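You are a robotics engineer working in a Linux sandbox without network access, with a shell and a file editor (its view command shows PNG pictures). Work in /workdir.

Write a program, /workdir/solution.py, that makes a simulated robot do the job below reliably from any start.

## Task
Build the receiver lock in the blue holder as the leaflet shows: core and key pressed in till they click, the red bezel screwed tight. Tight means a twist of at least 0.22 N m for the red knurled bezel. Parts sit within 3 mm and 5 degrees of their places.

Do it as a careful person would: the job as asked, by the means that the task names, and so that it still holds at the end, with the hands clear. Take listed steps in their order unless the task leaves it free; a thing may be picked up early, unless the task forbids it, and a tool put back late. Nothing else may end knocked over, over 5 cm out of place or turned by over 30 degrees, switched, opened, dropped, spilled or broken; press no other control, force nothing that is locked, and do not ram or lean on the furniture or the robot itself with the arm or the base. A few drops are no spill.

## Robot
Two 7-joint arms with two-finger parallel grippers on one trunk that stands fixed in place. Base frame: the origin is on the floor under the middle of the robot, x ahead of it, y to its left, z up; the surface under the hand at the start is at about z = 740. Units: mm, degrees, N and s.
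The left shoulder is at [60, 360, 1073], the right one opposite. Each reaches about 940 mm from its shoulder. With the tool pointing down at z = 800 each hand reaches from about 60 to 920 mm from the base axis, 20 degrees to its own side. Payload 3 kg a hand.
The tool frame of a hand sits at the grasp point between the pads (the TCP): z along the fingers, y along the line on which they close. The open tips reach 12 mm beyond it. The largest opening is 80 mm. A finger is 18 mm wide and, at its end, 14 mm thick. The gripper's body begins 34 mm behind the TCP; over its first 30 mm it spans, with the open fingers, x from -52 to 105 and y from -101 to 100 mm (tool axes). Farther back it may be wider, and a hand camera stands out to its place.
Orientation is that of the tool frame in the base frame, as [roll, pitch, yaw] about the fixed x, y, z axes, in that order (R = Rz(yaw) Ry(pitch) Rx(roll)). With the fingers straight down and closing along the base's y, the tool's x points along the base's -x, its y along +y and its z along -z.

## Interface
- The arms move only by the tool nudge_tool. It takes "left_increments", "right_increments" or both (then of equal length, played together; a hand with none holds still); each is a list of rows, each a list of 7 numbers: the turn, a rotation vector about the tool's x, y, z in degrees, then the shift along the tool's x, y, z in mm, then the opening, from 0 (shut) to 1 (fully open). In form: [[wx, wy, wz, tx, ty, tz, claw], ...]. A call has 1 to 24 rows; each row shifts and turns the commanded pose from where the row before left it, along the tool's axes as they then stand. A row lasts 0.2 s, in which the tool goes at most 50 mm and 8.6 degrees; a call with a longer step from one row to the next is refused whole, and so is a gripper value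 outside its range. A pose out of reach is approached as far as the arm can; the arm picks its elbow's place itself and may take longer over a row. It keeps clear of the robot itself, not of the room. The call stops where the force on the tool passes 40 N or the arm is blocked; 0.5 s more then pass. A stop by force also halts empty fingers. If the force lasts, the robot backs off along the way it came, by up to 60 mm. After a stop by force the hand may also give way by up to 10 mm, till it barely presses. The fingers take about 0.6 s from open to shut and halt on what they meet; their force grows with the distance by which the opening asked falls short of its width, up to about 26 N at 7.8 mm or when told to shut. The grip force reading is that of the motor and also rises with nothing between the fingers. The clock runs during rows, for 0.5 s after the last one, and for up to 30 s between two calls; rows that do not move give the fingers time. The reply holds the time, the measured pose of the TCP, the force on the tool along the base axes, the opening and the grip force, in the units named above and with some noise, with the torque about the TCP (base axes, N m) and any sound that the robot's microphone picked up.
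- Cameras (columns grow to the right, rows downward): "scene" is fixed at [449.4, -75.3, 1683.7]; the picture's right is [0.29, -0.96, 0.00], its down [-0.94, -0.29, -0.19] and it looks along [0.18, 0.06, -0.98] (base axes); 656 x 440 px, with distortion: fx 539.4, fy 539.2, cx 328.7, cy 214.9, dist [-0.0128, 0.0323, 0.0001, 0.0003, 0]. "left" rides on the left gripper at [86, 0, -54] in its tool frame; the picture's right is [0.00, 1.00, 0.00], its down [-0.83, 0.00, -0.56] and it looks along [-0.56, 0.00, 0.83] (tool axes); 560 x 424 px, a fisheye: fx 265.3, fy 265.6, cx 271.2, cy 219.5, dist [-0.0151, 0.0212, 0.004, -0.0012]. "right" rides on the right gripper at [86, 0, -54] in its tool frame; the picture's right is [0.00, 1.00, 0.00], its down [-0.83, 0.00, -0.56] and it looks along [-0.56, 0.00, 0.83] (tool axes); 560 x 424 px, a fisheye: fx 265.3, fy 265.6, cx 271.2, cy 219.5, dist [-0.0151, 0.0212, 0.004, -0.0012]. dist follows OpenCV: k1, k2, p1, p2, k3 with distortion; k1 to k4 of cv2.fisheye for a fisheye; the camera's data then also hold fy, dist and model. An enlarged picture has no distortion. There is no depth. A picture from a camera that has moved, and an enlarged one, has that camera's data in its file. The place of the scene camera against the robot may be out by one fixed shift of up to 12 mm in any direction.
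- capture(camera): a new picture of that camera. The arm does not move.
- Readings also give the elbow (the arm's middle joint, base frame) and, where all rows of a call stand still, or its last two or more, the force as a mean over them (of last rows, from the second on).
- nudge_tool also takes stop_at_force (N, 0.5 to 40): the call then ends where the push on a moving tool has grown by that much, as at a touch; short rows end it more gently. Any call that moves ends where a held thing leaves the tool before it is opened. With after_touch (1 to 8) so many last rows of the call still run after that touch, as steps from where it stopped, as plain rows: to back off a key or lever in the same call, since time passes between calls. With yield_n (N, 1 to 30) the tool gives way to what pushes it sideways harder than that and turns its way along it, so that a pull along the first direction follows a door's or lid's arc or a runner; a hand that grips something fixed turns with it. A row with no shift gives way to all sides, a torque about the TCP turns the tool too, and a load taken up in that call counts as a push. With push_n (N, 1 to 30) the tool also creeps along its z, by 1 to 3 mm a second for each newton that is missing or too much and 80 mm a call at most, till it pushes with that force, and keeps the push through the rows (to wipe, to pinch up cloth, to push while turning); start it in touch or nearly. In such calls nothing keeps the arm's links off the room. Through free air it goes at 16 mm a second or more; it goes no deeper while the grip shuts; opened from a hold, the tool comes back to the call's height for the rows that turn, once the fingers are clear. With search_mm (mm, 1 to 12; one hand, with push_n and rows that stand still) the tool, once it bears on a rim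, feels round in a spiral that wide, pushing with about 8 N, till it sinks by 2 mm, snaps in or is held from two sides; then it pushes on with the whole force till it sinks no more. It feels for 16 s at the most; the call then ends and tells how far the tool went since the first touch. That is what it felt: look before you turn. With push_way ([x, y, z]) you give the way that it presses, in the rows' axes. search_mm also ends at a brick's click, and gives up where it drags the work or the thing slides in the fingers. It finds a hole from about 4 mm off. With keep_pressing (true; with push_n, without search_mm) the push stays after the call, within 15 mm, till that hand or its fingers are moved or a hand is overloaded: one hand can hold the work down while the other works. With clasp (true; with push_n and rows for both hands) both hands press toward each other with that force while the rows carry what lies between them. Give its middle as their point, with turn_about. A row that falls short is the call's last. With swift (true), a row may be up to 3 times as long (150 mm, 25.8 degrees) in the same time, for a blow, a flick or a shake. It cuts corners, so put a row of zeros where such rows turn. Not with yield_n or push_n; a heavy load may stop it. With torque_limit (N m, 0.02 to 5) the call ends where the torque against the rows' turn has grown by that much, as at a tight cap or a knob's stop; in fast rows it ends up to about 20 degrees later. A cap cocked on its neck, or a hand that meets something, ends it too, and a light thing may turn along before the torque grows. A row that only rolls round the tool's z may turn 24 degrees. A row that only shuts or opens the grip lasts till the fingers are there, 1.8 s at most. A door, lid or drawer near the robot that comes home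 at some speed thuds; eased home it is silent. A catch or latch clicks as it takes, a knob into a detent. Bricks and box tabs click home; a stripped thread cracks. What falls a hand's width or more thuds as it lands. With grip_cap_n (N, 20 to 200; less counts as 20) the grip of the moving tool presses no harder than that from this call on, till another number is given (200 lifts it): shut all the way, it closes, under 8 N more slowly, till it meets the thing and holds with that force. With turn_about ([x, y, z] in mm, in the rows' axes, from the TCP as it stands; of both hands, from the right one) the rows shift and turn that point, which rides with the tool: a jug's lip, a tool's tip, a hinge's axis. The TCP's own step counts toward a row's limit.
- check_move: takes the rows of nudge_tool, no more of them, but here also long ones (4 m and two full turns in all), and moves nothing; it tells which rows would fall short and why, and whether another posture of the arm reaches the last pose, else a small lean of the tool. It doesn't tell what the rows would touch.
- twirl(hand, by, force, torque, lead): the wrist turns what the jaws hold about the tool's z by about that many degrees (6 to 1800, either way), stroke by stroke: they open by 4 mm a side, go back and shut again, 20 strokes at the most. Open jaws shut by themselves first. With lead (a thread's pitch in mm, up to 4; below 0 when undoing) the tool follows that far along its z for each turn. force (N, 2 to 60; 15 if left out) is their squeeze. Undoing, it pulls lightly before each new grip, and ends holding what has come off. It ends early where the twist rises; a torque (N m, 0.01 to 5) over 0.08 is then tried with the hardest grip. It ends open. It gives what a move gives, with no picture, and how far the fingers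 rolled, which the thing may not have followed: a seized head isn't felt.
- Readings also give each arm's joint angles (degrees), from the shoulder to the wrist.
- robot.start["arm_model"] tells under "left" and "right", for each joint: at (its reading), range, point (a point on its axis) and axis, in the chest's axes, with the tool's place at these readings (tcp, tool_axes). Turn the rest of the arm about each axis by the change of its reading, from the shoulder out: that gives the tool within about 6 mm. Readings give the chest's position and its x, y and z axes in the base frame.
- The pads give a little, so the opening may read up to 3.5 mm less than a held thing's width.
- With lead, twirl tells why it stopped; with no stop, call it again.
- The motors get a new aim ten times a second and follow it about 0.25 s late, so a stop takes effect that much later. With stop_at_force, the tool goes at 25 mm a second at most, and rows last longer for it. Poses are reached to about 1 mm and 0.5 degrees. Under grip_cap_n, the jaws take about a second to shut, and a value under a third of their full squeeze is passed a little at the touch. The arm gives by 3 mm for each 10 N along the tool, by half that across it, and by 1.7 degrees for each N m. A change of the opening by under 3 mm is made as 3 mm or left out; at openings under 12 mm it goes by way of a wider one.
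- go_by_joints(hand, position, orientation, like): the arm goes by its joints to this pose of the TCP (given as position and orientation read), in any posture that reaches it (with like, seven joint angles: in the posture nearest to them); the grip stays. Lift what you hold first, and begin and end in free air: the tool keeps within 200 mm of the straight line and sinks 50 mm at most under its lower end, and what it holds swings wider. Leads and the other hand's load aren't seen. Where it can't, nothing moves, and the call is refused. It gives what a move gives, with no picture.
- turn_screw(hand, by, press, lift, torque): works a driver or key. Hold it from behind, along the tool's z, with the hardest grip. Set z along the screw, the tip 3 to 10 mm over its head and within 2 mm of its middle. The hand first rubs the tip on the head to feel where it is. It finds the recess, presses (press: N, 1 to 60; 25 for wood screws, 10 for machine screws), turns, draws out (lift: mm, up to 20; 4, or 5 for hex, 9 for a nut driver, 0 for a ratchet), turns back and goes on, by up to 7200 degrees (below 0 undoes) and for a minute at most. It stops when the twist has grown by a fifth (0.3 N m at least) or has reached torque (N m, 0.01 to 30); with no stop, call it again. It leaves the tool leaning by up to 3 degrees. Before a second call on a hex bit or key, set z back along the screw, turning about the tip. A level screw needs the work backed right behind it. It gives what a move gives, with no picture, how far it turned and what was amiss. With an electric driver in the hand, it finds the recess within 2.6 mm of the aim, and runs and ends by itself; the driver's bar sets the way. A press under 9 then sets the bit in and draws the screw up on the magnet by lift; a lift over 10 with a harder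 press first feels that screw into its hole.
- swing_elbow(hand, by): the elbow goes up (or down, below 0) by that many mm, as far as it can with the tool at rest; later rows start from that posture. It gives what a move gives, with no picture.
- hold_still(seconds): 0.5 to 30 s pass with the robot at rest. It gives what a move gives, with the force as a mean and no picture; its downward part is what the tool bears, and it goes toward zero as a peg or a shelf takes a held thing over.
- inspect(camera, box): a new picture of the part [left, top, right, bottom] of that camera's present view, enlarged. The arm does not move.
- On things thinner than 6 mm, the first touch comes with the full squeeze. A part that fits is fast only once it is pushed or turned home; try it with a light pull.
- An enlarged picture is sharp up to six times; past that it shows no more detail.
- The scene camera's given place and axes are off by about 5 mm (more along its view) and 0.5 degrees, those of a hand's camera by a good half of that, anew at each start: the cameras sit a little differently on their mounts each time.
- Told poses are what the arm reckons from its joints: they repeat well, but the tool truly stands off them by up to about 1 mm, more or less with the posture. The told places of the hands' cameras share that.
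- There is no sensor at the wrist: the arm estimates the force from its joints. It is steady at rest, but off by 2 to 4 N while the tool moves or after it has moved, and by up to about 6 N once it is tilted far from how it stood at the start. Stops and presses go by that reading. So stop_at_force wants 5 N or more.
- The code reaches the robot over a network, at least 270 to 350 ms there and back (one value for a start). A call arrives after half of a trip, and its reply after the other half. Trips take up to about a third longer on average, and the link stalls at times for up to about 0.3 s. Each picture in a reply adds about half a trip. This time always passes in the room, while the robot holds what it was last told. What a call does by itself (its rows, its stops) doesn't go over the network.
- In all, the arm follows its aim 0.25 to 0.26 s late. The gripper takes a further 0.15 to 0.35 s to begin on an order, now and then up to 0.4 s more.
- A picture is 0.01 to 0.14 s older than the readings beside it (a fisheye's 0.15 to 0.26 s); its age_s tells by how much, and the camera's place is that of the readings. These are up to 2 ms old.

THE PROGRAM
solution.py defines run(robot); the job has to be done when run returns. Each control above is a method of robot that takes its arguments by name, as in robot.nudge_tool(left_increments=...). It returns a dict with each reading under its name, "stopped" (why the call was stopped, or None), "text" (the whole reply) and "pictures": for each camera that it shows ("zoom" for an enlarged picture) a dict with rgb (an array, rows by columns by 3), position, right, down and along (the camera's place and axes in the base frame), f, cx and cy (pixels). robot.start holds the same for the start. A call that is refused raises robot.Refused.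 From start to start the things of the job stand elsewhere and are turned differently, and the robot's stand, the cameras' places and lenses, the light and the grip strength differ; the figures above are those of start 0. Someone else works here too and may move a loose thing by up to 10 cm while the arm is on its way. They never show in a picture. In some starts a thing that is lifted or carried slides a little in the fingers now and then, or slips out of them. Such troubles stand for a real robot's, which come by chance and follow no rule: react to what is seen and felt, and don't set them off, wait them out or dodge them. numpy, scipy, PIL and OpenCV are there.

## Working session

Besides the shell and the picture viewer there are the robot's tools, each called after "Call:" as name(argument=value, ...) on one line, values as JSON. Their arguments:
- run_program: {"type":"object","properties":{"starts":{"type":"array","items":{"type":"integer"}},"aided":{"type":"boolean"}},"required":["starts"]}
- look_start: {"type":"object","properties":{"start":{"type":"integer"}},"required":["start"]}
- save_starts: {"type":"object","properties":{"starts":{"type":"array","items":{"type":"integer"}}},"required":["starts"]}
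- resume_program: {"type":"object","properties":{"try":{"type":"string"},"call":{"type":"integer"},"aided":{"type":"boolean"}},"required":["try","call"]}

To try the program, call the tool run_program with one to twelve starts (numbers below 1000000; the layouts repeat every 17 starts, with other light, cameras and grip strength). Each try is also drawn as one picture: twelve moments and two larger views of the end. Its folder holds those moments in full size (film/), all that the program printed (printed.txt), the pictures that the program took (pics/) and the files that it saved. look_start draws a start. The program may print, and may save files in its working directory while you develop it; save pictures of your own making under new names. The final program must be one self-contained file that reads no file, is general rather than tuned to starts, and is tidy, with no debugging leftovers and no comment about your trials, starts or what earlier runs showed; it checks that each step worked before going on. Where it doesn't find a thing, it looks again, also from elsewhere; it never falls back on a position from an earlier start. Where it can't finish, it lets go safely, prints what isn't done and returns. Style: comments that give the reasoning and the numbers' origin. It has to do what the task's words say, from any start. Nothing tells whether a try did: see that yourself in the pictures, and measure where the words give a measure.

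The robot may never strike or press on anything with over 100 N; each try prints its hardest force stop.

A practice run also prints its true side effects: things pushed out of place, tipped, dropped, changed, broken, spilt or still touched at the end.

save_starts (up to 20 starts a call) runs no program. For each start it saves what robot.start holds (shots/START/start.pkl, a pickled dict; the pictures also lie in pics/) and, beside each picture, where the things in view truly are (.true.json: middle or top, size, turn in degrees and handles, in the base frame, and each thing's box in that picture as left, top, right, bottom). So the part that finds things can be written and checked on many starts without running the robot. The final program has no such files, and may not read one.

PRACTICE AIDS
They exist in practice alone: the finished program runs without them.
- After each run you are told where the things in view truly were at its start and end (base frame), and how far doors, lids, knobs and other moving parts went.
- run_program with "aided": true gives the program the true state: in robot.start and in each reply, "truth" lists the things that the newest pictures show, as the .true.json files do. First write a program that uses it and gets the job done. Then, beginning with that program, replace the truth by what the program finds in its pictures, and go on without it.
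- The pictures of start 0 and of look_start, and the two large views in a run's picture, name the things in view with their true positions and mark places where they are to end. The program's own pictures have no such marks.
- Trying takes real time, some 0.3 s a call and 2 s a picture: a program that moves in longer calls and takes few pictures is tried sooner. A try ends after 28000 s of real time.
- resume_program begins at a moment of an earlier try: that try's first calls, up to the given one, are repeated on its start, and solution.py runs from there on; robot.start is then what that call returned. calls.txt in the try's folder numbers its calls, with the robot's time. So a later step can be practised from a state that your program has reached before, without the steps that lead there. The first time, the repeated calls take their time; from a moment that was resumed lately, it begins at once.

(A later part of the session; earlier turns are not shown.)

```bash
cd /workdir; cat dev/p7_scene.py
```

```text
# ----------------------------------------------------------------------------
# Keeping track of where things are
# ----------------------------------------------------------------------------

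# Where the right and the left camera look in a survey; each takes in a square of 480 mm.
STATIONS = [((690, -170), (700, 230)), ((520, -200), (520, 200)), ((760, -60), (740, 380))]
UNSEEN = (Shape([block(820, 1100, -300, 300, 0, 270)], spacing=6), shift(z=TABLE_Z))
LEVEL = (0.2, 0.2, 3)  # how far, in degrees, a thing that stands on the table may be out


def middle_of(thing):
    return apply(thing[1], thing[0].middle)


def gap_between(thing, other):
    return clearance(thing[1], thing[0].skin[::9], [other], limit=50)[0]


def slipped(fit):
    """The fitted pose as the arm would reckon it in the posture of the last view."""
    return shift(*fit.slips[-1]) @ fit.pose


class Scene:
    """The arms, and what their cameras have shown."""

    def __init__(self, robot):
        # Till the leaflet has been found, the far side of the table is kept clear of.
        self.world, readings = {"table": TABLE, "leaflet": UNSEEN}, dict(robot.start)
        self.arms = [Arm(robot, side, self.world, readings) for side in ("right", "left")]
        self.arms[0].other, self.arms[1].other = self.arms[1], self.arms[0]
        self.built = {}  # for each part that was let go in the lock: its pose in the shell's frame
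        self.examined = set()  # loose parts whose poses were seen from close by
        self.troubles = 0  # after each, things are looked at from somewhere else

    def things(self, *but):
        return [thing for name, thing in self.world.items() if name not in but]

    def bearing(self):
        return turn(Z, (0, 35, -35)[self.troubles % 3])[:3, 0]

    # -- the lock as far as it is built

    def home(self, part):
        """The part's pose in the finished lock."""
        if part.name == "shell":
            return self.world["holder"][1] @ SHELL_SEAT
        # Lugs and blade go by the notches as they stand, which have 3 degrees of play.
        guide = self.built.get({"core": "barrel", "key": "core"}.get(part.name), np.eye(4))
        return self.world["shell"][1] @ part.seat @ turn(Z, heading(guide[:3, 0]))

    def seat(self, part):
        """Where the part is to be let down."""
        if part.name == "pin":
            return self.world["holder"][1] @ SHELL_SEAT @ part.seat @ shift(z=PIN_STROKE)
        return self.home(part)

    def put_in(self, part, pose):
        self.world[part.name] = (part.shape, pose)
        self.built[part.name] = inverse(self.world["shell"][1]) @ pose

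    def put_lock(self, shell):
        for name, pose in self.built.items():
            self.world[name] = (self.world[name][0], shell @ pose)

    def put_holder(self, pose):
        """The lock goes along with the holder, level and as far off the middle as it was."""
        if self.built:
            play = inverse(self.world["holder"][1] @ SHELL_SEAT) @ self.world["shell"][1]
            self.put_lock(pose @ SHELL_SEAT @ shift(*np.clip(play[:2, 3], -0.7, 0.7))
                          @ turn(Z, wrap(heading(play[:3, 0]), 180)))
        self.world["holder"] = (HOLDER, pose)

    def load(self, base, *but):
        """The shapes and poses of the parts that are built in, in the frame of the base."""
        return [(self.world[name][0], inverse(self.world[base][1]) @ self.world[name][1])
                for name in self.built if name not in ("plunger", *but)]

    def see_lock(self, views, but=None):
        """Measure where the holder is, and then the lock, which has play in it."""
        dump("lock", self, views=views, but=but)
        old, screens = self.world["holder"][1], [self.world[but]] if but else []
        old = shift(*old[:2, 3], TABLE_Z) @ turn(Z, heading(old[:3, 0]))
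        self.put_holder(old)
        fit = best_fit(Group([(HOLDER, np.eye(4)), *self.load("holder", but)]),
                       around(old, old, 4), views, finest=0.4, trust=(LEVEL, (3, 3, 1.5)),
                       screens=screens)
        log("holder", fit.share, fit.length, fit.pose[:3, 3] - old[:3, 3], turn_of(fit.pose @ inverse(old)))
        if fit.share < 0.28:
            shot(views[-1], [(HOLDER, fit.pose)], "moved")
            raise Moved("the holder isn't where it was")
        self.put_holder(slipped(fit))
        if self.load("holder", but):
            old = self.world["shell"][1]
            screens += [self.world[name] for name in ("holder", "pin") if name in self.world]
            fit = best_fit(Group(self.load("shell", "pin", but)), around(old, old, 1), views, 1,
                           trust=((0.3, 0.3, 2), (1, 1, 0.5)), screens=screens)
            log("lock", fit.share, fit.pose[:3, 3] - old[:3, 3], turn_of(fit.pose @ inverse(old)))
            self.put_lock(slipped(fit))

    def review(self, arm, part):
        """Measure the pose of a part that was let go in the lock; None if it doesn't show there."""
        slant = 18 if part.name in ("pin", "plunger") else 42  # the plunger lies deep in the bore
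        sight = math.tan(math.radians(slant)) * self.bearing() - Z
        middle = apply(self.seat(part) @ shift(z=-15 * (part.name == "pin")), part.shape.middle)
        arm.other.park()
        arm.face(middle, 130 + part.shape.radius, sight)
        view = arm.photograph(middle, max(45, part.shape.radius + 25))
        self.see_lock([view], part.name)
        dump("review", self, views=[view], part=part, truth=truth(arm, part.name))
        home, lean = self.home(part), 6 if part.name == "boot" else 1
        options = dict(trust=((lean, lean, 8), (0.6, 0.6, 3)), axes=home[:3, :3], slip=0.05,
                       screens=self.things("table", "leaflet", part.name))
        top = PIN_STROKE + 6 if part.name == "pin" else part.mouth + 2
        fits = [fit_shape(part.shape, home @ shift(z=z), [view], 2, **options)
                for z in np.arange(0, top, 2.5)]
        pose = max(fits, key=lambda fit: fit.share * min(fit.length, 30)).pose
        fit = best_roll(part.shape, pose, [view], **options)
        log("review", fit.share, fit.length, (inverse(home) @ fit.pose)[:3, 3], turn_of(inverse(home) @ fit.pose), [round(float(f.share), 2) for f in fits], truth(arm, part.name))
        shot(view, [(part.shape, fit.pose)] + options["screens"], "review", 1)
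        return fit.pose if fit.share > 0.36 else None

    # -- loose things

    def survey(self, part):
        """Look over the table from high above, from more places till the part and holder show."""
        wide, tiles = [], []
        for stations in STATIONS:
            for arm, station in zip(self.arms, stations):
                point = np.array([*station, TABLE_Z]) + 50 * (self.bearing() - X)
                arm.other.park()
                arm.face(point, 430, span=25)
                views = [arm.capture()] + [arm.photograph(point + (*offset, 0), 135)
                                           for offset in product((-105, 105), repeat=2)]
                for view in views:
                    view.grey = np.median([tile.rgb[::8, ::8] for tile in views[1:]], axis=(0, 1, 2))
                    view.screens += arm.outline()[3:]
                wide, tiles = wide + views[:1], tiles + views[1:]
            dump("survey", self, wide=wide, tiles=tiles, part=part, truth=arm.readings.get("truth"))
            if self.find_fixtures(wide + tiles) and self.find_parts(tiles, part):
                return
        raise Moved(f"the holder or the {part.name} is nowhere to be seen")

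    def find_fixtures(self, views):
        """Find leaflet, board and holder; returns whether the holder was found."""
        leaflet = find_fixture(LEAFLET, views)
        if leaflet.share > 0.18:
            self.world["leaflet"] = (LEAFLET, leaflet.pose)
        board = find_fixture(BOARD, views, [self.world["leaflet"]])
        if board.share > 0.3:
            self.world["board"] = (BOARD, board.pose)
        holder = find_fixture(HOLDER, views, [self.world["leaflet"]], self.load("holder"))
        if holder.share > 0.3:
            self.put_holder(holder.pose)
        log("fixtures", *[(round(float(f.share), 2), f.pose[:2, 3].round().tolist(), round(heading(f.pose[:3, 0]))) for f in (leaflet, board, holder)])
        return holder.share > 0.3

    def hints(self, part):
        """Likely poses of a loose part: where it was last seen, and its place on the board."""
        poses = [self.world[part.name][1]] if part.name in self.world else []
        return poses + [self.world["board"][1] @ pose for pose in BOARD_PLACES.get(part.name, ())
                        if "board" in self.world]

    def find_parts(self, tiles, wanted):
        """Find the loose parts; returns whether the wanted one is accounted for."""
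        carried = any(arm.held for arm in self.arms)
        loose = [part for part in PARTS if part.name not in self.built
                 and not (carried and part is wanted)]
        finder = Finder(tiles, self.things("table", *(part.name for part in loose)))
        found = finder.find({part: self.hints(part) for part in loose})
        for part in loose:
            if part.name in found:
                self.world[part.name] = (part.shape, found[part.name])
                log("at", part.name, middle_of(self.world[part.name]), found[part.name][:3, 2])
        self.examined.clear()
        return wanted not in loose or wanted.name in found

    def examine(self, part):
        """Look at a loose part from close by, from above and aslant."""
        middle = middle_of(self.world[part.name])
        arm = self.arms[int(middle[1] > 0)]
        arm.other.park()
        views = []
        for sight in (-Z, 0.75 * self.bearing() - Z):
            arm.face(middle, 150 + part.shape.radius, sight)
            views.append(arm.photograph(middle, part.shape.radius + 20))
        dump("examine", self, views=views, part=part, truth=truth(arm, part.name))
        log("truly", truth(arm, part.name))
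        self.locate(part, views)

    def locate(self, part, views):
        """Find a loose part's pose in close views, and that of the fixtures next to it."""
        shape, pose = self.world[part.name]
        middle = apply(pose, shape.middle)
        for name in {"board", "holder", "leaflet"} & set(self.world):
            if gap_between((shape, pose), self.world[name]) < 20:
                fit = fit_shape(*self.world[name], views, reach=5, finest=0.6, trust=((0.1, 0.1, 0.5), 3),
                                screens=[(shape, pose)])
                log("near", name, fit.share, fit.length, fit.pose[:3, 3] - self.world[name][1][:3, 3])
                if fit.share > 0.4 and fit.length > 40 and name != "holder":
                    self.world[name] = (self.world[name][0], fit.pose)
        ground, screens = self.things(*(p.name for p in PARTS)), self.things("table", part.name)
        guesses = [(view, guess) for view in views for guess in guess_poses(shape, view, middle, 12, 3)]
        poses = self.hints(part) + [guess for _, guess in guesses] + [
            settle(shape, fit_shape(shape, guess, [view], 3, 1, screens=screens).pose, view.eye, ground)
            for view, guess in guesses + [(view, pose) for view in views]]
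        fit = best_fit(shape, poses, views, screens=screens)
        fit = best_fit(shape, around(fit.pose, views[-1].pose, 2), views, 1.5, screens=screens)
        fit = best_roll(shape, fit.pose, views, screens=screens)
        log("examined", part.name, fit.share, apply(fit.pose, shape.middle), fit.pose[:3, 2])
        for view in views: shot(view, [(shape, fit.pose)] + self.things("table", part.name), "examine")
        if fit.share < 0.3:
            raise Moved(f"the {part.name} isn't where it was")
        if shape is BOOT and fit.pose[2, 2] < 0:  # its ends are alike
            fit.pose = fit.pose @ about(shape.middle, turn(X, 180))
        self.world[part.name] = (shape, fit.pose)
        self.examined.add(part.name)

    def see_again(self, part, views):
        """The pose of a loose part, as pictures taken on the way to it show it."""
        shape, pose = self.world[part.name]
        options = dict(trust=(3, 2.5), slip=0.2, screens=self.things("table", part.name))
        fit = best_fit(shape, around(pose, views[-1].pose, 2.5), views, 2, **options)
        last = fit_shape(shape, slipped(fit), views[-1:], 0.5, **options)
        log("aim", fit.share, last.share, last.length, apply(fit.pose, shape.middle) - apply(pose, shape.middle), turn_of(fit.pose @ inverse(pose)))
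        shot(views[-1], [(shape, fit.pose)], "aim")
        if last.share < 0.3:
            self.examined.discard(part.name)
            raise Trouble(f"the {part.name} isn't as it was")
        self.world[part.name] = (shape, slipped(fit))
        return slipped(fit)

    def see_held(self, arm, part, view=None):
        """Measure how the part sits in the fingers, where it may have slid or swung."""
        shape, old = arm.held
        view = view or arm.photograph(apply(arm.pose @ old, shape.middle), shape.radius + 12)
        dump("held", self, views=[view], part=part, old=old, opening=arm.opening)
        if not shape.period:  # round parts are kept square to the pads
            old = old @ turn(Z, heading(old[1, :3]) - 90)
        down = unit(-view.tool[2, :3] * [1, 0, 1])
        slides, trust = [shift(*(way * down)) for way in (4, 8, 12, 16)], ((1.5, 6, 6), (1.5, 0.3, 2))
        if shape is BOOT:  # squeezed, it looks smaller, which a free fit would take for farther
            trust = 1, 0.1 + 2 * np.abs(down)
        else:
            slides += [shift(x, 0, z) for x, z in ((-8, 0), (-4, 0), (4, 0), (8, 0), (0, -4), (0, 4))]
            slides += [turn(Y, swing) for swing in (-36, -24, -12, 12, 24, 36)]
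        fit, slid = (best_fit(shape, [view.tool @ slide @ old for slide in starts], [view], 2.5,
                              slip=0.05, trust=trust, axes=view.tool[:3, :3])
                     for starts in ([np.eye(4)], slides))
        log("held", fit.share, slid.share, apply(inverse(view.tool) @ fit.pose, shape.middle) - apply(old, shape.middle), turn_of(inverse(view.tool) @ fit.pose @ inverse(old)), arm.opening, arm.readings[arm.side + "_grip_force"])
        if slid.share > fit.share + 0.05:
            fit = slid
            log("SLID", apply(inverse(view.tool) @ fit.pose, shape.middle) - apply(old, shape.middle), turn_of(inverse(view.tool) @ fit.pose @ inverse(old)))
        shot(view, [(shape, fit.pose)], "held")
        if not arm.is_gripping or fit.share < 0.25:
            raise Trouble(f"the {part.name} doesn't show in the fingers")
        arm.held = (part.shape, inverse(view.tool) @ fit.pose)
```

```bash
cd /workdir; cat dev/p8_job.py
```

```text
# ----------------------------------------------------------------------------
# The job
# ----------------------------------------------------------------------------


class Job(Scene):
    """Builds the lock, part by part."""

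    def __init__(self, robot):
        super().__init__(robot)
        self.builder = self.arms[0]  # the arm that last worked on the lock
        self.fast = set()  # the parts that have clicked or were screwed tight

    # -- taking

    def seatings(self, arm, part, grips):
        """For each grip: the cost of building the part in by it, and the best turn of the seat."""
        period = part.shape.period
        rolls = np.array([[turn(Z, roll - (0 if period else heading(grip.pose[:3, 1])))
                           for roll in range(0, 360, period or 15)] for grip in grips])
        tools = (self.seat(part) @ rolls @ np.array([grip.pose for grip in grips])[:, None])
        # Grips that differ only by a turn about a round part's axis give the same tool poses.
        tools, back = np.unique(tools.reshape(-1, 4, 4).round(4) + 0.0, axis=0, return_inverse=True)
        steep = np.flatnonzero(tools[:, 2, 2] < -0.75)
        costs = np.full(len(tools), np.inf)
        if len(steep):
            low, high = (shift(z=z) @ tools[steep] for z in (part.drop, part.mouth + 45))
            joints, strain = arm.strain(np.vstack([low, high]))
            gap = room(low, grips[0].width + 6, self.things(part.name), limit=1)
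            costs[steep] = strain.reshape(2, -1).max(axis=0) + np.where(gap > 0.2, 0, np.inf) \
                + 8 * (1 + low[:, 2, 2]) + np.abs(joints[:len(low), 6] - arm.joints[6]) / 400
        costs = costs[back.ravel()].reshape(len(grips), -1)
        return costs.min(axis=1), rolls[np.arange(len(grips)), costs.argmin(axis=1)]

    def seatable(self, arm, part, pose):
        """The grips by which this arm could build the part in."""
        grips = building_grips(part, pose)
        return [Grip(grip.pose, grip.width, grip.cost + cost)
                for grip, cost in zip(grips, self.seatings(arm, part, grips)[0]) if cost < np.inf]

    def choose(self, part):
        """An arm and a grip: to build the part in, else to hand it over, else to lay it nearer."""
        pose, things = self.world[part.name][1], self.things(part.name)

        def best(options):
            options = [(grip.cost, k, arm, grip) for k, (arm, grip) in enumerate(options) if grip]
            return min(options)[2:] if options else None

        def first(arm, grips, wanted=lambda grip: True):
            return arm, next(filter(wanted, with_room(part, pose, grips, things)), None)

        final = {arm: self.seatable(arm, part, pose) for arm in self.arms}
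        choice = best(first(arm, reachable(arm, pose, [
            grip for grip in final[arm] if (pose @ grip.pose)[2, 2] < -0.7])) for arm in self.arms)
        if choice and choice[1].cost < 6:
            return choice
        grips = lifting_grips(part, pose)
        grips = {arm: reachable(arm, pose, grips) for arm in self.arms}
        if abs(part.hold[2][0]) > 45 or pose[2, 2] < 0.8:
            choice = best(first(arm, grips[arm], lambda grip, arm=arm: beside(
                final[arm.other], grip.pose, grip.width)) for arm in self.arms
                if final[arm.other]) or choice
        choice = choice or best(first(arm, grips[arm]) for arm in self.arms)
        if not choice:
            raise Trouble(f"there is no way to take the {part.name}")
        return choice

    def close_in(self, arm, part, grip):
        """Come along the fingers' axis to the grip, looking twice on the way, and close."""
        shape, pose = self.world[part.name]
        arm.set_opening(max(grip.opening, min(grip.opening + 20, 45)))
        views = []
        for back, go in ((70, arm.travel), (30, arm.move)):
            go(pose @ grip.pose @ shift(z=-back))
            views.append(arm.photograph(apply(pose, shape.middle), shape.radius + 8))
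            dump("aim", self, views=views, part=part, truth=truth(arm, part.name))
            pose = self.see_again(part, views)
            if back == 70:
                arm.set_opening(grip.opening)
        self.examined.discard(part.name)
        goal = pose @ grip.pose
        arm.sneak(goal, -goal[:3, 2], 22, 13, 6, 2.5, 0)
        log("at grip", (inverse(goal) @ arm.pose)[:3, 3], arm.force)
        held = inverse(arm.pose) @ pose
        arm.set_opening(BOOT_GRIP if shape is BOOT else 0)
        log("closed", arm.opening, arm.readings[arm.side + "_grip_force"], arm.force)
        if not (arm.is_gripping and grip.width - 4 < arm.opening < grip.width + 1.5):
            arm.set_opening(grip.opening)
            raise Trouble(f"the fingers didn't close on the {part.name}")
        held[1, 3] -= apply(held, grip.pose[2, 3] * Z)[1]  # closing has brought it to the middle
        arm.held = (shape, held)
        del self.world[part.name]

    def pick_up(self, part):
        for other in PARTS:  # the fingers may have to pass close by the neighbours
            if other.name in set(self.world) - set(self.built) - self.examined \
                    and gap_between(self.world[part.name], self.world[other.name]) < 22:
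                self.examine(other)
        arm, grip = self.choose(part)
        log("pick", part.name, arm.side, grip.cost, grip.opening, grip.pose[:3, 3], grip.pose[:3, 2])
        arm.other.park()
        pose = self.world[part.name][1]
        self.close_in(arm, part, grip)
        up = pose[:3, 2] if pose[2, 2] > 0.99 else Z  # the key has to be drawn along its slot
        if arm.feel_along(30 * up, 15, stride=5):
            self.world[part.name] = (part.shape, arm.pose @ arm.held[1])
            arm.let_go()
            raise Trouble(f"the {part.name} is caught")

    def hand_over(self, giver, part):
        """Pass the part to the other hand; False if there is no way to."""
        taker, held = giver.other, giver.held[1]
        grips = beside(self.seatable(taker, part, giver.pose @ held), inverse(held), giver.opening + 1)
        plan = grips and meeting(giver, taker, grips, self.things())
        if not plan:
            return False
        log("meet", plan[0][:3, 3], plan[0][:3, 2], plan[1].cost, (plan[0] @ held @ plan[1].pose)[:3, 2])
        giver.travel(plan[0])
        self.see_held(giver, part)
        if difference(part.shape, held, giver.held[1]) > 3:
            raise Trouble(f"the {part.name} has slid")
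        # A round part's own frame is set anew at each look; the grip goes by the one before.
        pose = giver.pose @ giver.held[1] @ turn(Z, 0 if part.shape.period else
                                                 heading((inverse(giver.held[1]) @ held)[:3, 0]))
        self.world[part.name] = (part.shape, pose)
        try:
            self.close_in(taker, part, plan[1])
        finally:
            self.world.pop(part.name, None)
        giver.let_go()
        giver.park()
        return True

    def set_down(self, arm, part):
        """Put the part on the table where both hands reach it, upright if it nearly is."""
        shape, held = arm.held
        pose = arm.pose @ held
        lean = angle_between(pose[:3, 2], Z)
        stance = min(part.stances, key=lambda s: abs(s - lean))
        pose = turn(unit(np.cross(Z, pose[:3, 2])), stance - lean) @ pose
        pose[:3, 3] = -pose[:3, :3] @ shape.middle
        pose[2, 3] += TABLE_Z - apply(pose, shape.skin)[:, 2].min()
        things = self.things("table")
        spots = np.array([shift(x, y) for x in range(440, 620, 30) for y in range(-120, 121, 30)])
        free = clearance(spots, apply(pose, shape.skin[::8]), things, limit=45)
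        spot = spots[np.argmax(free - np.hypot(spots[:, 0, 3] - 540, spots[:, 1, 3]) / 20)]
        tools = np.array([spot @ turn(Z, yaw) @ pose @ inverse(held) for yaw in range(0, 360, 20)])
        joints, strain = arm.strain(tools)
        strain += np.abs(joints - arm.joints).max(axis=1) / 150
        strain[room(tools, arm.opening + 8, things) < 5] = np.inf
        tool = tools[strain.argmin()]
        log("set down", part.name, tool[:3, 3], tool[:3, 2], stance)
        arm.other.park()
        arm.travel(shift(z=20) @ tool)
        arm.feel(shift(z=4) @ tool, 8, stride=3)
        arm.feel_along(-5 * Z, 6, stride=0.7)
        self.world[part.name] = (shape, arm.pose @ held)
        arm.let_go()

    def pass_on(self, arm, part):
        """Bring the held part one step nearer to being built in."""
        self.see_held(arm, part)
        grip = Grip(inverse(arm.held[1]), arm.opening)
        cost, roll = self.seatings(arm, part, [grip])
        lean = angle_between(-grip.pose[:3, 2], Z)
        log("seating", cost[0], lean)
        if cost[0] < np.inf and min(abs(lean - wanted) for wanted in part.hold[2]) < 9:
            self.insert(arm, part, roll[0])
        elif not self.hand_over(arm, part):
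            self.set_down(arm, part)

    # -- building in

    def line_up(self, arm, part, roll):
        """Bring the part over its seat, measuring both in the same pictures.

        Returns the pose of the tool at which the part would be in its seat.
        """
        seated = self.seat(part) @ roll @ inverse(arm.held[1])
        arm.travel(shift(z=part.mouth + 45) @ seated)
        views = []
        for radius in (75, part.shape.radius + 20):
            if views:
                arm.sneak(shift(z=part.mouth) @ seated, Z, 20, 14, 9)
            mouth = apply(shift(z=part.mouth) @ self.seat(part), part.shape.middle * (part.name == "pin"))
            views.append(arm.photograph((middle_of(arm.outline()[3]) + mouth) / 2, radius))
            old = arm.held[1]
            self.see_held(arm, part, views[-1])
            if difference(part.shape, old, arm.held[1]) > 3:
                raise Trouble(f"the {part.name} has slid")
            views[-1].screens.append((part.shape, views[-1].tool @ arm.held[1]))
            self.see_lock(views)
            shot(views[-1], [self.world[n] for n in ("holder", *self.built)], "target")
            seated = self.seat(part) @ roll @ inverse(arm.held[1])
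        arm.sneak(shift(z=part.mouth) @ seated, Z, 6, 3.5, 2)
        log("lined up", apply(arm.pose @ arm.held[1], 0 * Z) - self.seat(part)[:3, 3] - part.mouth * Z, turn_of(arm.pose @ inverse(seated)), arm.force)
        return seated

    def insert(self, arm, part, roll):
        arm.other.park()
        self.builder = arm
        seated = self.line_up(arm, part, roll)

        def height():
            return arm.pose[2, 3] - seated[2, 3]

        # The part goes down to its seat, or till the fingers are about to touch the lock.
        heights = np.arange(0, part.mouth, 0.5)
        gaps = room([shift(z=z) @ seated for z in heights], arm.opening + 1, self.things(), limit=1)
        free = heights[gaps < 1].max(initial=-0.5) + 0.5
        stop = max(free, {"boot": 14, "bezel": 5, "core": 4, "key": 4}.get(part.name, 2))
        for stride in (1.5, 0.7):  # the second go makes sure that a touch was one
            if not arm.feel_along((stop - height()) * Z, 7, stride):
                break
        log("lowered", stop, arm.pose[:3, 3] - seated[:3, 3], arm.force)
        if height() > max(stop + 2, part.mouth - 3) and part.name not in ("pin", "boot"):
            reply = arm.nudge(arm.still(2), push_n=7, search_mm=2.5, push_way=(-arm.pose[2, :3]).tolist())
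            log("SEARCHED", arm.pose[:3, 3] - seated[:3, 3], arm.force, reply["text"][-300:])
        if height() > stop + 2:
            arm.feel_along((part.mouth + 25 - height()) * Z, 20, stride=4)
            raise Trouble(f"the {part.name} didn't go in")
        if part.name in ("shell", "pin", "bezel"):
            arm.feel_along(-4 * Z, 6, stride=0.6)
            log("down", arm.pose[:3, 3] - seated[:3, 3], arm.force)
        if part.name in ("core", "key"):
            self.press(arm, part)
            log("pressed", arm.pose[:3, 3] - seated[:3, 3], arm.force)
        arm.relax()
        self.put_in(part, self.seat(part))
        arm.let_go()

    def press(self, arm, part):
        """Press down by 5 N more at a time till it clicks; that takes up to about 25 N."""
        clicks = arm.clicks
        for _ in range(14):
            stopped = arm.feel_along(-1.5 * Z, 30, stride=0.75)
            log("press", arm.pose[2, 3], arm.force)
            if arm.clicks > clicks:
                self.fast.add(part.name)
            if stopped or arm.clicks > clicks or arm.force[2] > 31:
                break

    def stand_over(self, poses, opening):
        """Bring an empty hand 35 mm over the easiest of these poses; returns arm and pose."""
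        poses, costs = np.array(poses), []
        for arm in self.arms:
            joints, strain = arm.strain(np.vstack([poses, poses @ shift(z=-35)]))
            costs.append((strain + np.abs(joints - arm.joints).max(axis=1) / 200).reshape(2, -1).max(axis=0))
        costs = np.where(room(poses, opening, self.things(), limit=1) < 0.5, np.inf, costs)
        costs += 8 * (1 + poses[:, 2, 2])
        if costs.min() == np.inf:
            raise Trouble("neither hand can get to the lock")
        side, k = np.unravel_index(costs.argmin(), costs.shape)
        self.builder = arm = self.arms[side]
        arm.other.park()
        arm.set_opening(opening)
        arm.travel(shift(z=35) @ poses[k])
        return arm, poses[k]

    def push_pin(self, distance):
        """Slide the pin along the rests with the shut fingers till its shoulder meets the shell.

        The holder would slide at about 15 N, so the push ends at 7 N.
        """
        holder = self.world["holder"][1]
        end = apply(inverse(holder) @ self.world["pin"][1], PIN.high * Z)[0]
        # The fingertips stay 3 mm over the rail; their sides start 5 mm behind the pin's head.
        arm, start = self.stand_over([holder @ shift(end + 8.6 + 5, 0, 34) @ turn(Y, lean)
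                                      @ turn(Z, yaw) @ DOWN for yaw in (0, 180)
                                      for lean in (0, -15, 15)], 0)
        way = -holder[:3, 0]
        arm.sneak(start, Z, 12, 4, 0)
        arm.feel(shift(*(max(distance, 1) * way)) @ start, 8)
        arm.feel(shift(*((distance + 9) * way)) @ start, 7, stride=0.5)
        log("pushed", distance, (arm.pose - start)[:3, 3] @ way, arm.force)
        arm.move(shift(*(-5 * way)) @ arm.pose)
        arm.withdraw(60)
        arm.set_opening(FULL_OPENING)

    def tighten(self, part):
        """Screw the bezel down its thread, which has a pitch of 2 mm, till it is tight."""
        axis = self.home(part)
        height = (inverse(axis) @ self.world["bezel"][1])[2, 3] + part.hold[0]
        arm, start = self.stand_over([axis @ grip_pose(height, part.hold[1], roll, 0)
                                      for roll in range(0, 360, 20)], 46)
        arm.sneak(start, Z, 20)
        view = arm.photograph(axis[:3, 3], 45)
        self.see_lock([view])
        start = self.home(part) @ inverse(axis) @ start
        arm.sneak(start, Z, 13, 8, 3.5, 0)
        for _ in range(3):
            reply = arm.call("twirl", hand=arm.side, by=900, force=20, torque=BEZEL_TORQUE, lead=2)
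            log("twirl", reply["fingers rolled"], reply["strokes"], arm.pose[:3, 3] - start[:3, 3], arm.force, arm.opening)
            if reply["stopped"]:
                break
        if "torque asked" in (reply["stopped"] or ""):
            self.fast.add(part.name)
        arm.let_go()

    def check(self, part):
        """Whether the part that was let go in the lock is home; if not, do what it needs."""
        pose = self.review(self.builder, part)
        if pose is None:
            raise Trouble(f"the {part.name} doesn't show in the lock")
        self.put_in(part, pose)
        height = (inverse(self.home(part)) @ pose)[2, 3]
        if height < 2 and (part.name in self.fast or part.name not in ("core", "bezel", "key")):
            roll = heading((inverse(self.home(part)) @ pose)[:3, 0]) if part.shape.period else 0
            self.put_in(part, self.home(part) @ turn(Z, roll))
            return True
        if part.name == "pin":
            self.push_pin(height)
        elif part.name == "bezel" and height < 5.5:
            self.tighten(part)
        else:  # it is taken out and put in anew
            del self.built[part.name]
            self.examined.add(part.name)
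            raise Trouble(f"the {part.name} stands {height:.1f} mm too high")
        return False

    # -- the whole

    def recover(self):
        """Get clear after a trouble, and note what has left the fingers."""
        self.troubles += 1
        for arm in sorted(self.arms, key=lambda arm: bool(arm.held)):
            arm.whim = 0.35 * turn(Z, 137.5 * self.troubles)[:3, 0]
            if arm.held and not arm.is_gripping:
                arm.held = None
            if arm.room(arm.pose)[0] < 12:
                arm.feel(arm.pose @ shift(z=-40), 20, stride=5)

    def build(self, part):
        """Take the steps that the part's state calls for till it is built in, or give up."""
        limit, stale = self.troubles + 10, "holder" not in self.world
        for arm in self.arms:
            arm.whim = 0 * X
        for _ in range(60):
            carrier = next((arm for arm in self.arms if arm.held), None)
            try:
                for arm in self.arms:
                    if arm.mount is MOUNT:
                        arm.calibrate()
                if stale or not (carrier or part.name in self.world):
                    self.survey(part)
                    stale = False
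                elif carrier:
                    self.pass_on(carrier, part)
                elif part.name in self.built:
                    if self.check(part):
                        return True
                elif part.name in self.examined:
                    self.pick_up(part)
                else:
                    self.examine(part)
            except Trouble as trouble:
                print(f"{part.name}: {trouble}")
                log("TROUBLE", truth(self.arms[0], part.name, True))
                stale = stale or isinstance(trouble, Moved)
                with suppress(Trouble):
                    self.recover()
                if self.troubles >= limit:
                    break
        return False

    def clear_hands(self, part):
        for arm in self.arms:
            with suppress(Trouble):
                if arm.held:
                    self.set_down(arm, part)
            with suppress(Trouble):
                arm.park()


def run(robot):
    job = Job(robot)
    for k, part in enumerate(PARTS):
        log("=====", part.name, job.arms[0].readings["time_s"]); checkpoint(job, part.name)
        if not job.build(part):
            print("Not built in:", ", ".join(left.name for left in PARTS[k:]))
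            break
    else:
        print("The lock is built.")
    job.clear_hands(part)
```

```bash
cd /workdir; cat dev/p9_dev.py dev/go.py dev/build.py dev/ed.py dev/s.py dev/v.sh dev/off.py solution.py
```

```text
import time as _time, pickle as _pickle
_T0=_time.time(); _N=[0]
def log(*a):
    print(f"[{_time.time()-_T0:4.0f}]",*[round(float(x),2) if isinstance(x,float) else x for x in a])
def shot(view,items,tag,only=99):
    im=(255*(view.rgb[...,::-1]/255.)**0.7).astype(np.uint8)
    for n,(sh,pose) in enumerate(items[:only]):
        P,T=view.edges_of(sh,pose,[i for i in items if i[0] is not sh])
        for u in view.project(apply(pose,P)): cv2.circle(im,(int(u[0]*16),int(u[1]*16)),10,(0,255,0) if n==0 else (255,160,0),-1,cv2.LINE_AA,4)
    _N[0]+=1; cv2.imwrite(f"s{_N[0]:03d}_{tag}.jpg",im); print(f"    s{_N[0]:03d}_{tag} c{CALLS[0]}")
CALLS=[0]
def truth(arm,name,fresh=False):
    if 'truth' not in arm.readings: return ''
    T=arm.call('capture',camera='scene')['truth'] if fresh else arm.readings['truth']
    return [(t['centre'],t['tilt'],t['yaw']) for t in T if t['name'].endswith(name)]
class _P(_pickle.Pickler):
    def persistent_id(s,o):
        if isinstance(o,Shape):
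            for k,v in globals().items():
                if v is o: return ('S',k)
            if o is TABLE[0]: return ('T',0)
            if o is UNSEEN[0]: return ('U',0)
        if isinstance(o,Part): return ('P',PARTS.index(o))
        if isinstance(o,np.ndarray) and o.ndim==3 and o.dtype==np.uint8:
            return ('I',cv2.imencode('.jpg',o,[1,98,cv2.IMWRITE_JPEG_SAMPLING_FACTOR,cv2.IMWRITE_JPEG_SAMPLING_FACTOR_444])[1].tobytes())
        if isinstance(o,View):
            return ('V',(o.lens,o.pose,o.screens,{k:getattr(o,k) for k in('tool','grey') if hasattr(o,k)}))
class _U(_pickle.Unpickler):
    def persistent_load(s,p):
        k,v=p
        if k=='S': return globals()[v]
        if k=='T': return TABLE[0]
        if k=='U': return UNSEEN[0]
        if k=='P': return PARTS[v]
        if k=='I': return cv2.imdecode(np.frombuffer(v,np.uint8),1)
        if k=='V':
            w=View(*v[:3]); w.__dict__.update(v[3]); return w
_D=[0]
def dump(tag,job,**o):
    _D[0]+=1
    _P(open(f'd{_D[0]:03d}_{tag}.pkl','wb')).dump(dict(world=job.world,built=job.built,shot=_N[0],**o))
def undump(f): return _U(open(f,'rb')).load()
def checkpoint(job,name):
    _P(open(name+'.pkl','wb')).dump(({k:v for k,v in vars(job).items() if k not in('arms','builder')},job.arms.index(job.builder),[(a.mount,a.claw,a.held,a.lens) for a in job.arms])); log('SAVED',name,'calls',CALLS[0])
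import main,traceback
from rec import Rec,quiet
def go(robot,resume=None,then=None):
    quiet()
    try:
        robot=Rec(robot)
        if not resume: return main.run(robot)
        run,name=resume
        state,b,arms=main.undump(f'/workdir/runs/{run}/{name}.pkl')
        robot.start=dict(robot.start); robot.start['pictures']=dict(right=arms[0][3],left=arms[1][3])
        job=main.Job(robot); job.world.update(state.pop('world')); vars(job).update(state); job.builder=job.arms[b]
        for a,v in zip(job.arms,arms): a.mount,a.claw,a.held,a.lens=v
        if then: return then(job)
        names=[p.name for p in main.PARTS]
        for part in main.PARTS[names.index(name):]:
            main.log('=====',part.name,job.arms[0].readings['time_s'])
            if not job.build(part): print('NOT BUILT',part.name); break
        job.clear_hands(part)
    except Exception: print(traceback.format_exc())
"""joins the pieces into dev/main.py"""
import glob
parts=[open(f).read().strip('\n') for f in sorted(glob.glob('/workdir/dev/p[0-9]*_*.py'))]
open('/workdir/dev/main.py','w').write('\n\n\n'.join(parts)+'\n')
def sub(f,a,b):
    import glob
    f=glob.glob('/workdir/dev/'+f+'_*.py')[0]
    s=open(f).read(); assert s.count(a)==1,(f,a,s.count(a))
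    open(f,'w').write(s.replace(a,b))
def between(f,a,z,b):
    """replace from a up to (not including) z"""
    import glob
    f=glob.glob('/workdir/dev/'+f+'_*.py')[0]
    s=open(f).read(); assert s.count(a)==1,(f,a,s.count(a))
    i=s.index(a); j=s.index(z,i+1) if z else len(s)
    open(f,'w').write(s[:i]+b+s[j:])
"""one line per run, then its troubles"""
import sys,glob,re
for n in sys.argv[1:]:
  for d in sorted(glob.glob(f'/workdir/runs/{n}_start*'),key=lambda d:int(d.split('start')[1])):
    try: L=open(d+'/out.txt').read().splitlines()
    except OSError: continue
    done=any('lock is built' in l for l in L)
    print(d.split('/')[-1],'BUILT' if done else 'FAILED',[l for l in L if l.startswith('[')][-1][:6])
    last=None;k=0
    for i,l in enumerate(L):
        if re.match(r'(shell|pin|plunger|barrel|core|boot|bezel|key): |Traceback|Not built|\w+Error',l) or re.search('SEARCHED|SLID|thud|crack',l):
            l=re.sub(r'^\[ *\d+\]','',l)[:110]
            if l==last: k+=1; continue
            if k: print('      x',k+1); k=0
            print('   ',i+1,l); last=l
    if k: print('      x',k+1)
#!/bin/bash
# compact view of a run's log
cut -c1-${W:-190} runs/$1/out.txt | grep -v '^    s' | grep -v hint | grep -v '] at ' | grep -v swung | grep -v SAVED
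"""offline helpers for dumps"""
import main,glob,numpy as np,sys
from main import *
np.set_printoptions(precision=2,suppress=True,linewidth=170)
main.GRIPPED_BOOT=BOOT
LOG=[]
main.dump=lambda *a,**k:None
realshot=main.shot
main.shot=lambda *a,**k:None
main.log=lambda *a:LOG.append(a)
def scene(d):
    s=Job.__new__(Job); s.world=dict(d['world']); s.built=dict(d['built']); s.examined=set(); s.troubles=0; s.doubts=0; s.arms=[]
    for v in d.get('views',[]):
        if not any(x[0] is PALM for x in v.screens): v.screens.insert(0,(PALM,v.tool))
    return s
def dumps(pat,tag):
    for f in sorted(glob.glob(f'/workdir/runs/{pat}/d*_{tag}.pkl')): yield f[14:-4],undump(f)
import sys; sys.path.insert(0,'/workdir/dev')
from go import go
def run(robot): go(robot)
```

```bash
cd /workdir; python3 dev/s.py 020 021; cat dev/rec.py dev/t17.py
```

```text
020_start0 FAILED [ 485]
    59 shell: the shell didn't go in
      x 10
    214 Not built in: shell, pin, plunger, barrel, core, boot, bezel, key
020_start4 BUILT [1016]
    165 barrel: the fingers didn't close on the barrel
    171 barrel: the barrel isn't where it was
    274 core: the fingers didn't close on the core
020_start6 FAILED [ 717]
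    86  call nudge_tool left 151.0 thud stopped in row 4 (left hand): the held thing left the tool; the commanded pos
    87 pin: stopped in row 4 (left hand): the held thing left the tool; the commanded pose is now the measured one
    164 pin: the pin doesn't show in the lock
    268  call nudge_tool left 478.0 thud stopped in row 5 (left hand): the held thing left the tool; the commanded pos
    269 core: stopped in row 5 (left hand): the held thing left the tool; the commanded pose is now the measured one
    296 core: stopped in row 7 (left hand): the held thing left the tool; the commanded pose is now the measured one
    333 core: no clear way for the right hand
      x 8
    391 Not built in: core, boot, bezel, key
020_start9 FAILED [ 296]
    68 pin: the pin isn't where it was
    126 pin: the left hand can't get to the lock
      x 9
    177 Not built in: pin, plunger, barrel, core, boot, bezel, key
021_start0 BUILT [1298]
    75 pin: stopped in row 7 (left hand): the held thing left the tool; the commanded pose is now the measured one
    110 pin: stopped in row 5 (left hand): the held thing left the tool; the commanded pose is now the measured one
    156 pin: the holder isn't where it was
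    237 plunger: the plunger has slid
    317  call go_by_joints left 561.6 thud stopped (left hand): the held thing left the tool; the commanded pose is no
    319 core: stopped (left hand): the held thing left the tool; the commanded pose is now the measured one
    483  SLID [ 0.73 -0.08  4.06] [ 0.09 -1.72  0.37]
021_start1 FAILED [ 536]
    142 plunger: go_by_joints was refused: it found no way there; nothing moved
      x 8
    212  SLID [ 2.19 -0.04  1.56] [-0.    2.16 -0.25]
    214 plunger: the plunger has slid
    221 plunger: stopped in row 5 (left hand): the force on the tool passed its limit at 78 N (the readings are from a
    223 Not built in: plunger, barrel, core, boot, bezel, key
021_start2 FAILED [ 957]
    226  call go_by_joints left 471.9 thud stopped (left hand): the held thing left the tool; the commanded pose is no
    228 core: stopped (left hand): the held thing left the tool; the commanded pose is now the measured one
    332  SLID [-4.54  0.18  3.76] [ 0.17 -1.7  -1.22]
    353 boot: the boot doesn't show in the lock
      x 10
    409 Not built in: boot, bezel, key
021_start3 FAILED [ 952]
    84  SLID [ 0.53 -0.04  0.6 ] [-0.    1.05  0.09]
    225 core: no clear way for the right hand
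    280 boot: the boot has slid
    299 boot: the boot didn't go in
    307 boot: the boot doesn't show in the fingers
    310  SLID [ 6.23 -0.05 -3.08] [ 0.03 -4.   -0.45]
    334  SLID [-1.91  0.01  2.18] [ 0.12  1.99 -1.32]
    336 boot: the boot has slid
    356 boot: the boot didn't go in
    369 boot: the boot doesn't show in the fingers
      x 4
    384  SLID [ 4.25  0.05 -1.42] [ 0.17 -2.86 -0.68]
    390 boot: the boot doesn't show in the fingers
    392 Not built in: boot, bezel, key
021_start5 FAILED [1126]
    125 pin: the holder isn't where it was
    131  call nudge_tool right 302.5 thud, thud stopped in row 11 (right hand): the held thing left the tool; the comm
    149 pin: the pin doesn't show in the fingers
    225 pin: the holder isn't where it was
    227  call go_by_joints left 517.4 thud stopped (left hand): the held thing left the tool; the commanded pose is no
    229 pin: stopped (left hand): the held thing left the tool; the commanded pose is now the measured one
    256 pin: the pin isn't where it was
      x 6
    446 Not built in: pin, plunger, barrel, core, boot, bezel, key
021_start6 FAILED [ 750]
    181 core: the core isn't where it was
    215 core: no clear way for the right hand
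    293 boot: the boot didn't go in
    297 boot: the boot doesn't show in the fingers
      x 9
    331 Not built in: boot, bezel, key
021_start7 BUILT [1186]
    49 shell: no clear way for the right hand
021_start8 BUILT [1402]
    297  SLID [ 3.48  0.11 -0.81] [-0.03  1.78  0.43]
    314 boot: the boot didn't go in
    317  SLID [ 1.52  0.02 -3.43] [-0.05 12.08 -1.31]
    354 boot: the boot doesn't show in the lock
    361 boot: the boot stands 17.3 mm too high
    471 key: the key didn't go in
import pickle,os,copy,time
class Rec:
    """records every call and reply (without pixels) for offline work"""
    def __init__(s,robot):
        s._r=robot; s.n=0; s.start=robot.start; s.Refused=robot.Refused; s._f=open('log.pkl','wb'); s._put('start',{},robot.start); s.t0=time.time()
    def _put(s,n,k,o):
        import cv2
        if isinstance(o,dict):
            o=dict(o); o['pictures']={c:{**p,'rgb':cv2.imencode('.jpg',p['rgb'],[1,97,cv2.IMWRITE_JPEG_SAMPLING_FACTOR,cv2.IMWRITE_JPEG_SAMPLING_FACTOR_444])[1]} for c,p in o.get('pictures',{}).items()}
        pickle.dump((n,k,o),s._f); s._f.flush()
    def __getattr__(s,n):
        f=getattr(s._r,n)
        def g(**k):
            s.n+=1
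            import main; main.CALLS[0]=s.n
            try: o=f(**k)
            except s.Refused as e: s._put(n,k,str(e)); raise
            s._put(n,k,o); return o
        return g
def load(d):
    import cv2
    out=[];f=open(os.path.join(d,'log.pkl'),'rb')
    while True:
        try: n,k,o=pickle.load(f)
        except EOFError: return out
        if isinstance(o,dict):
            for p in o['pictures'].values(): p['rgb']=cv2.imdecode(p['rgb'],1)
        out.append((n,k,o))
def quiet():
    import sys,numpy as np
    np.set_printoptions(precision=2,suppress=True,linewidth=160)
    sys.stdout=open('out.txt','w',buffering=1)
import sys,glob,pickle,numpy as np
np.set_printoptions(precision=1,suppress=True,linewidth=200)
def calls(d):
    f=open(d+'/log.pkl','rb');out=[]
    while True:
        try: n,k,o=pickle.load(f)
        except EOFError: return out
        if isinstance(o,dict): o.pop('pictures',None)
        out.append((n,k,o))
if __name__=='__main__':
  for d in sys.argv[1:]:
    L=calls('/workdir/runs/'+d)
    for i,(n,k,o) in enumerate(L):
        if isinstance(o,dict) and 'left the tool' in str(o.get('stopped')):
            side='left' if 'left hand' in o['stopped'] else 'right'
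            print(d,i)
            for n,k,o in L[i-3:i+1]:
                if not isinstance(o,dict) or "time_s" not in o: continue
                r=k.get(side+'_increments')
                print('   ',n[:6],o['time_s'],np.array(o[side+'_position']),o[side+'_opening'],o[side+'_grip_force'],np.array(o[side+'_wrist_force']),(len(r),np.array(r[0][:6])) if r else '',str(o['stopped'])[:18])
```

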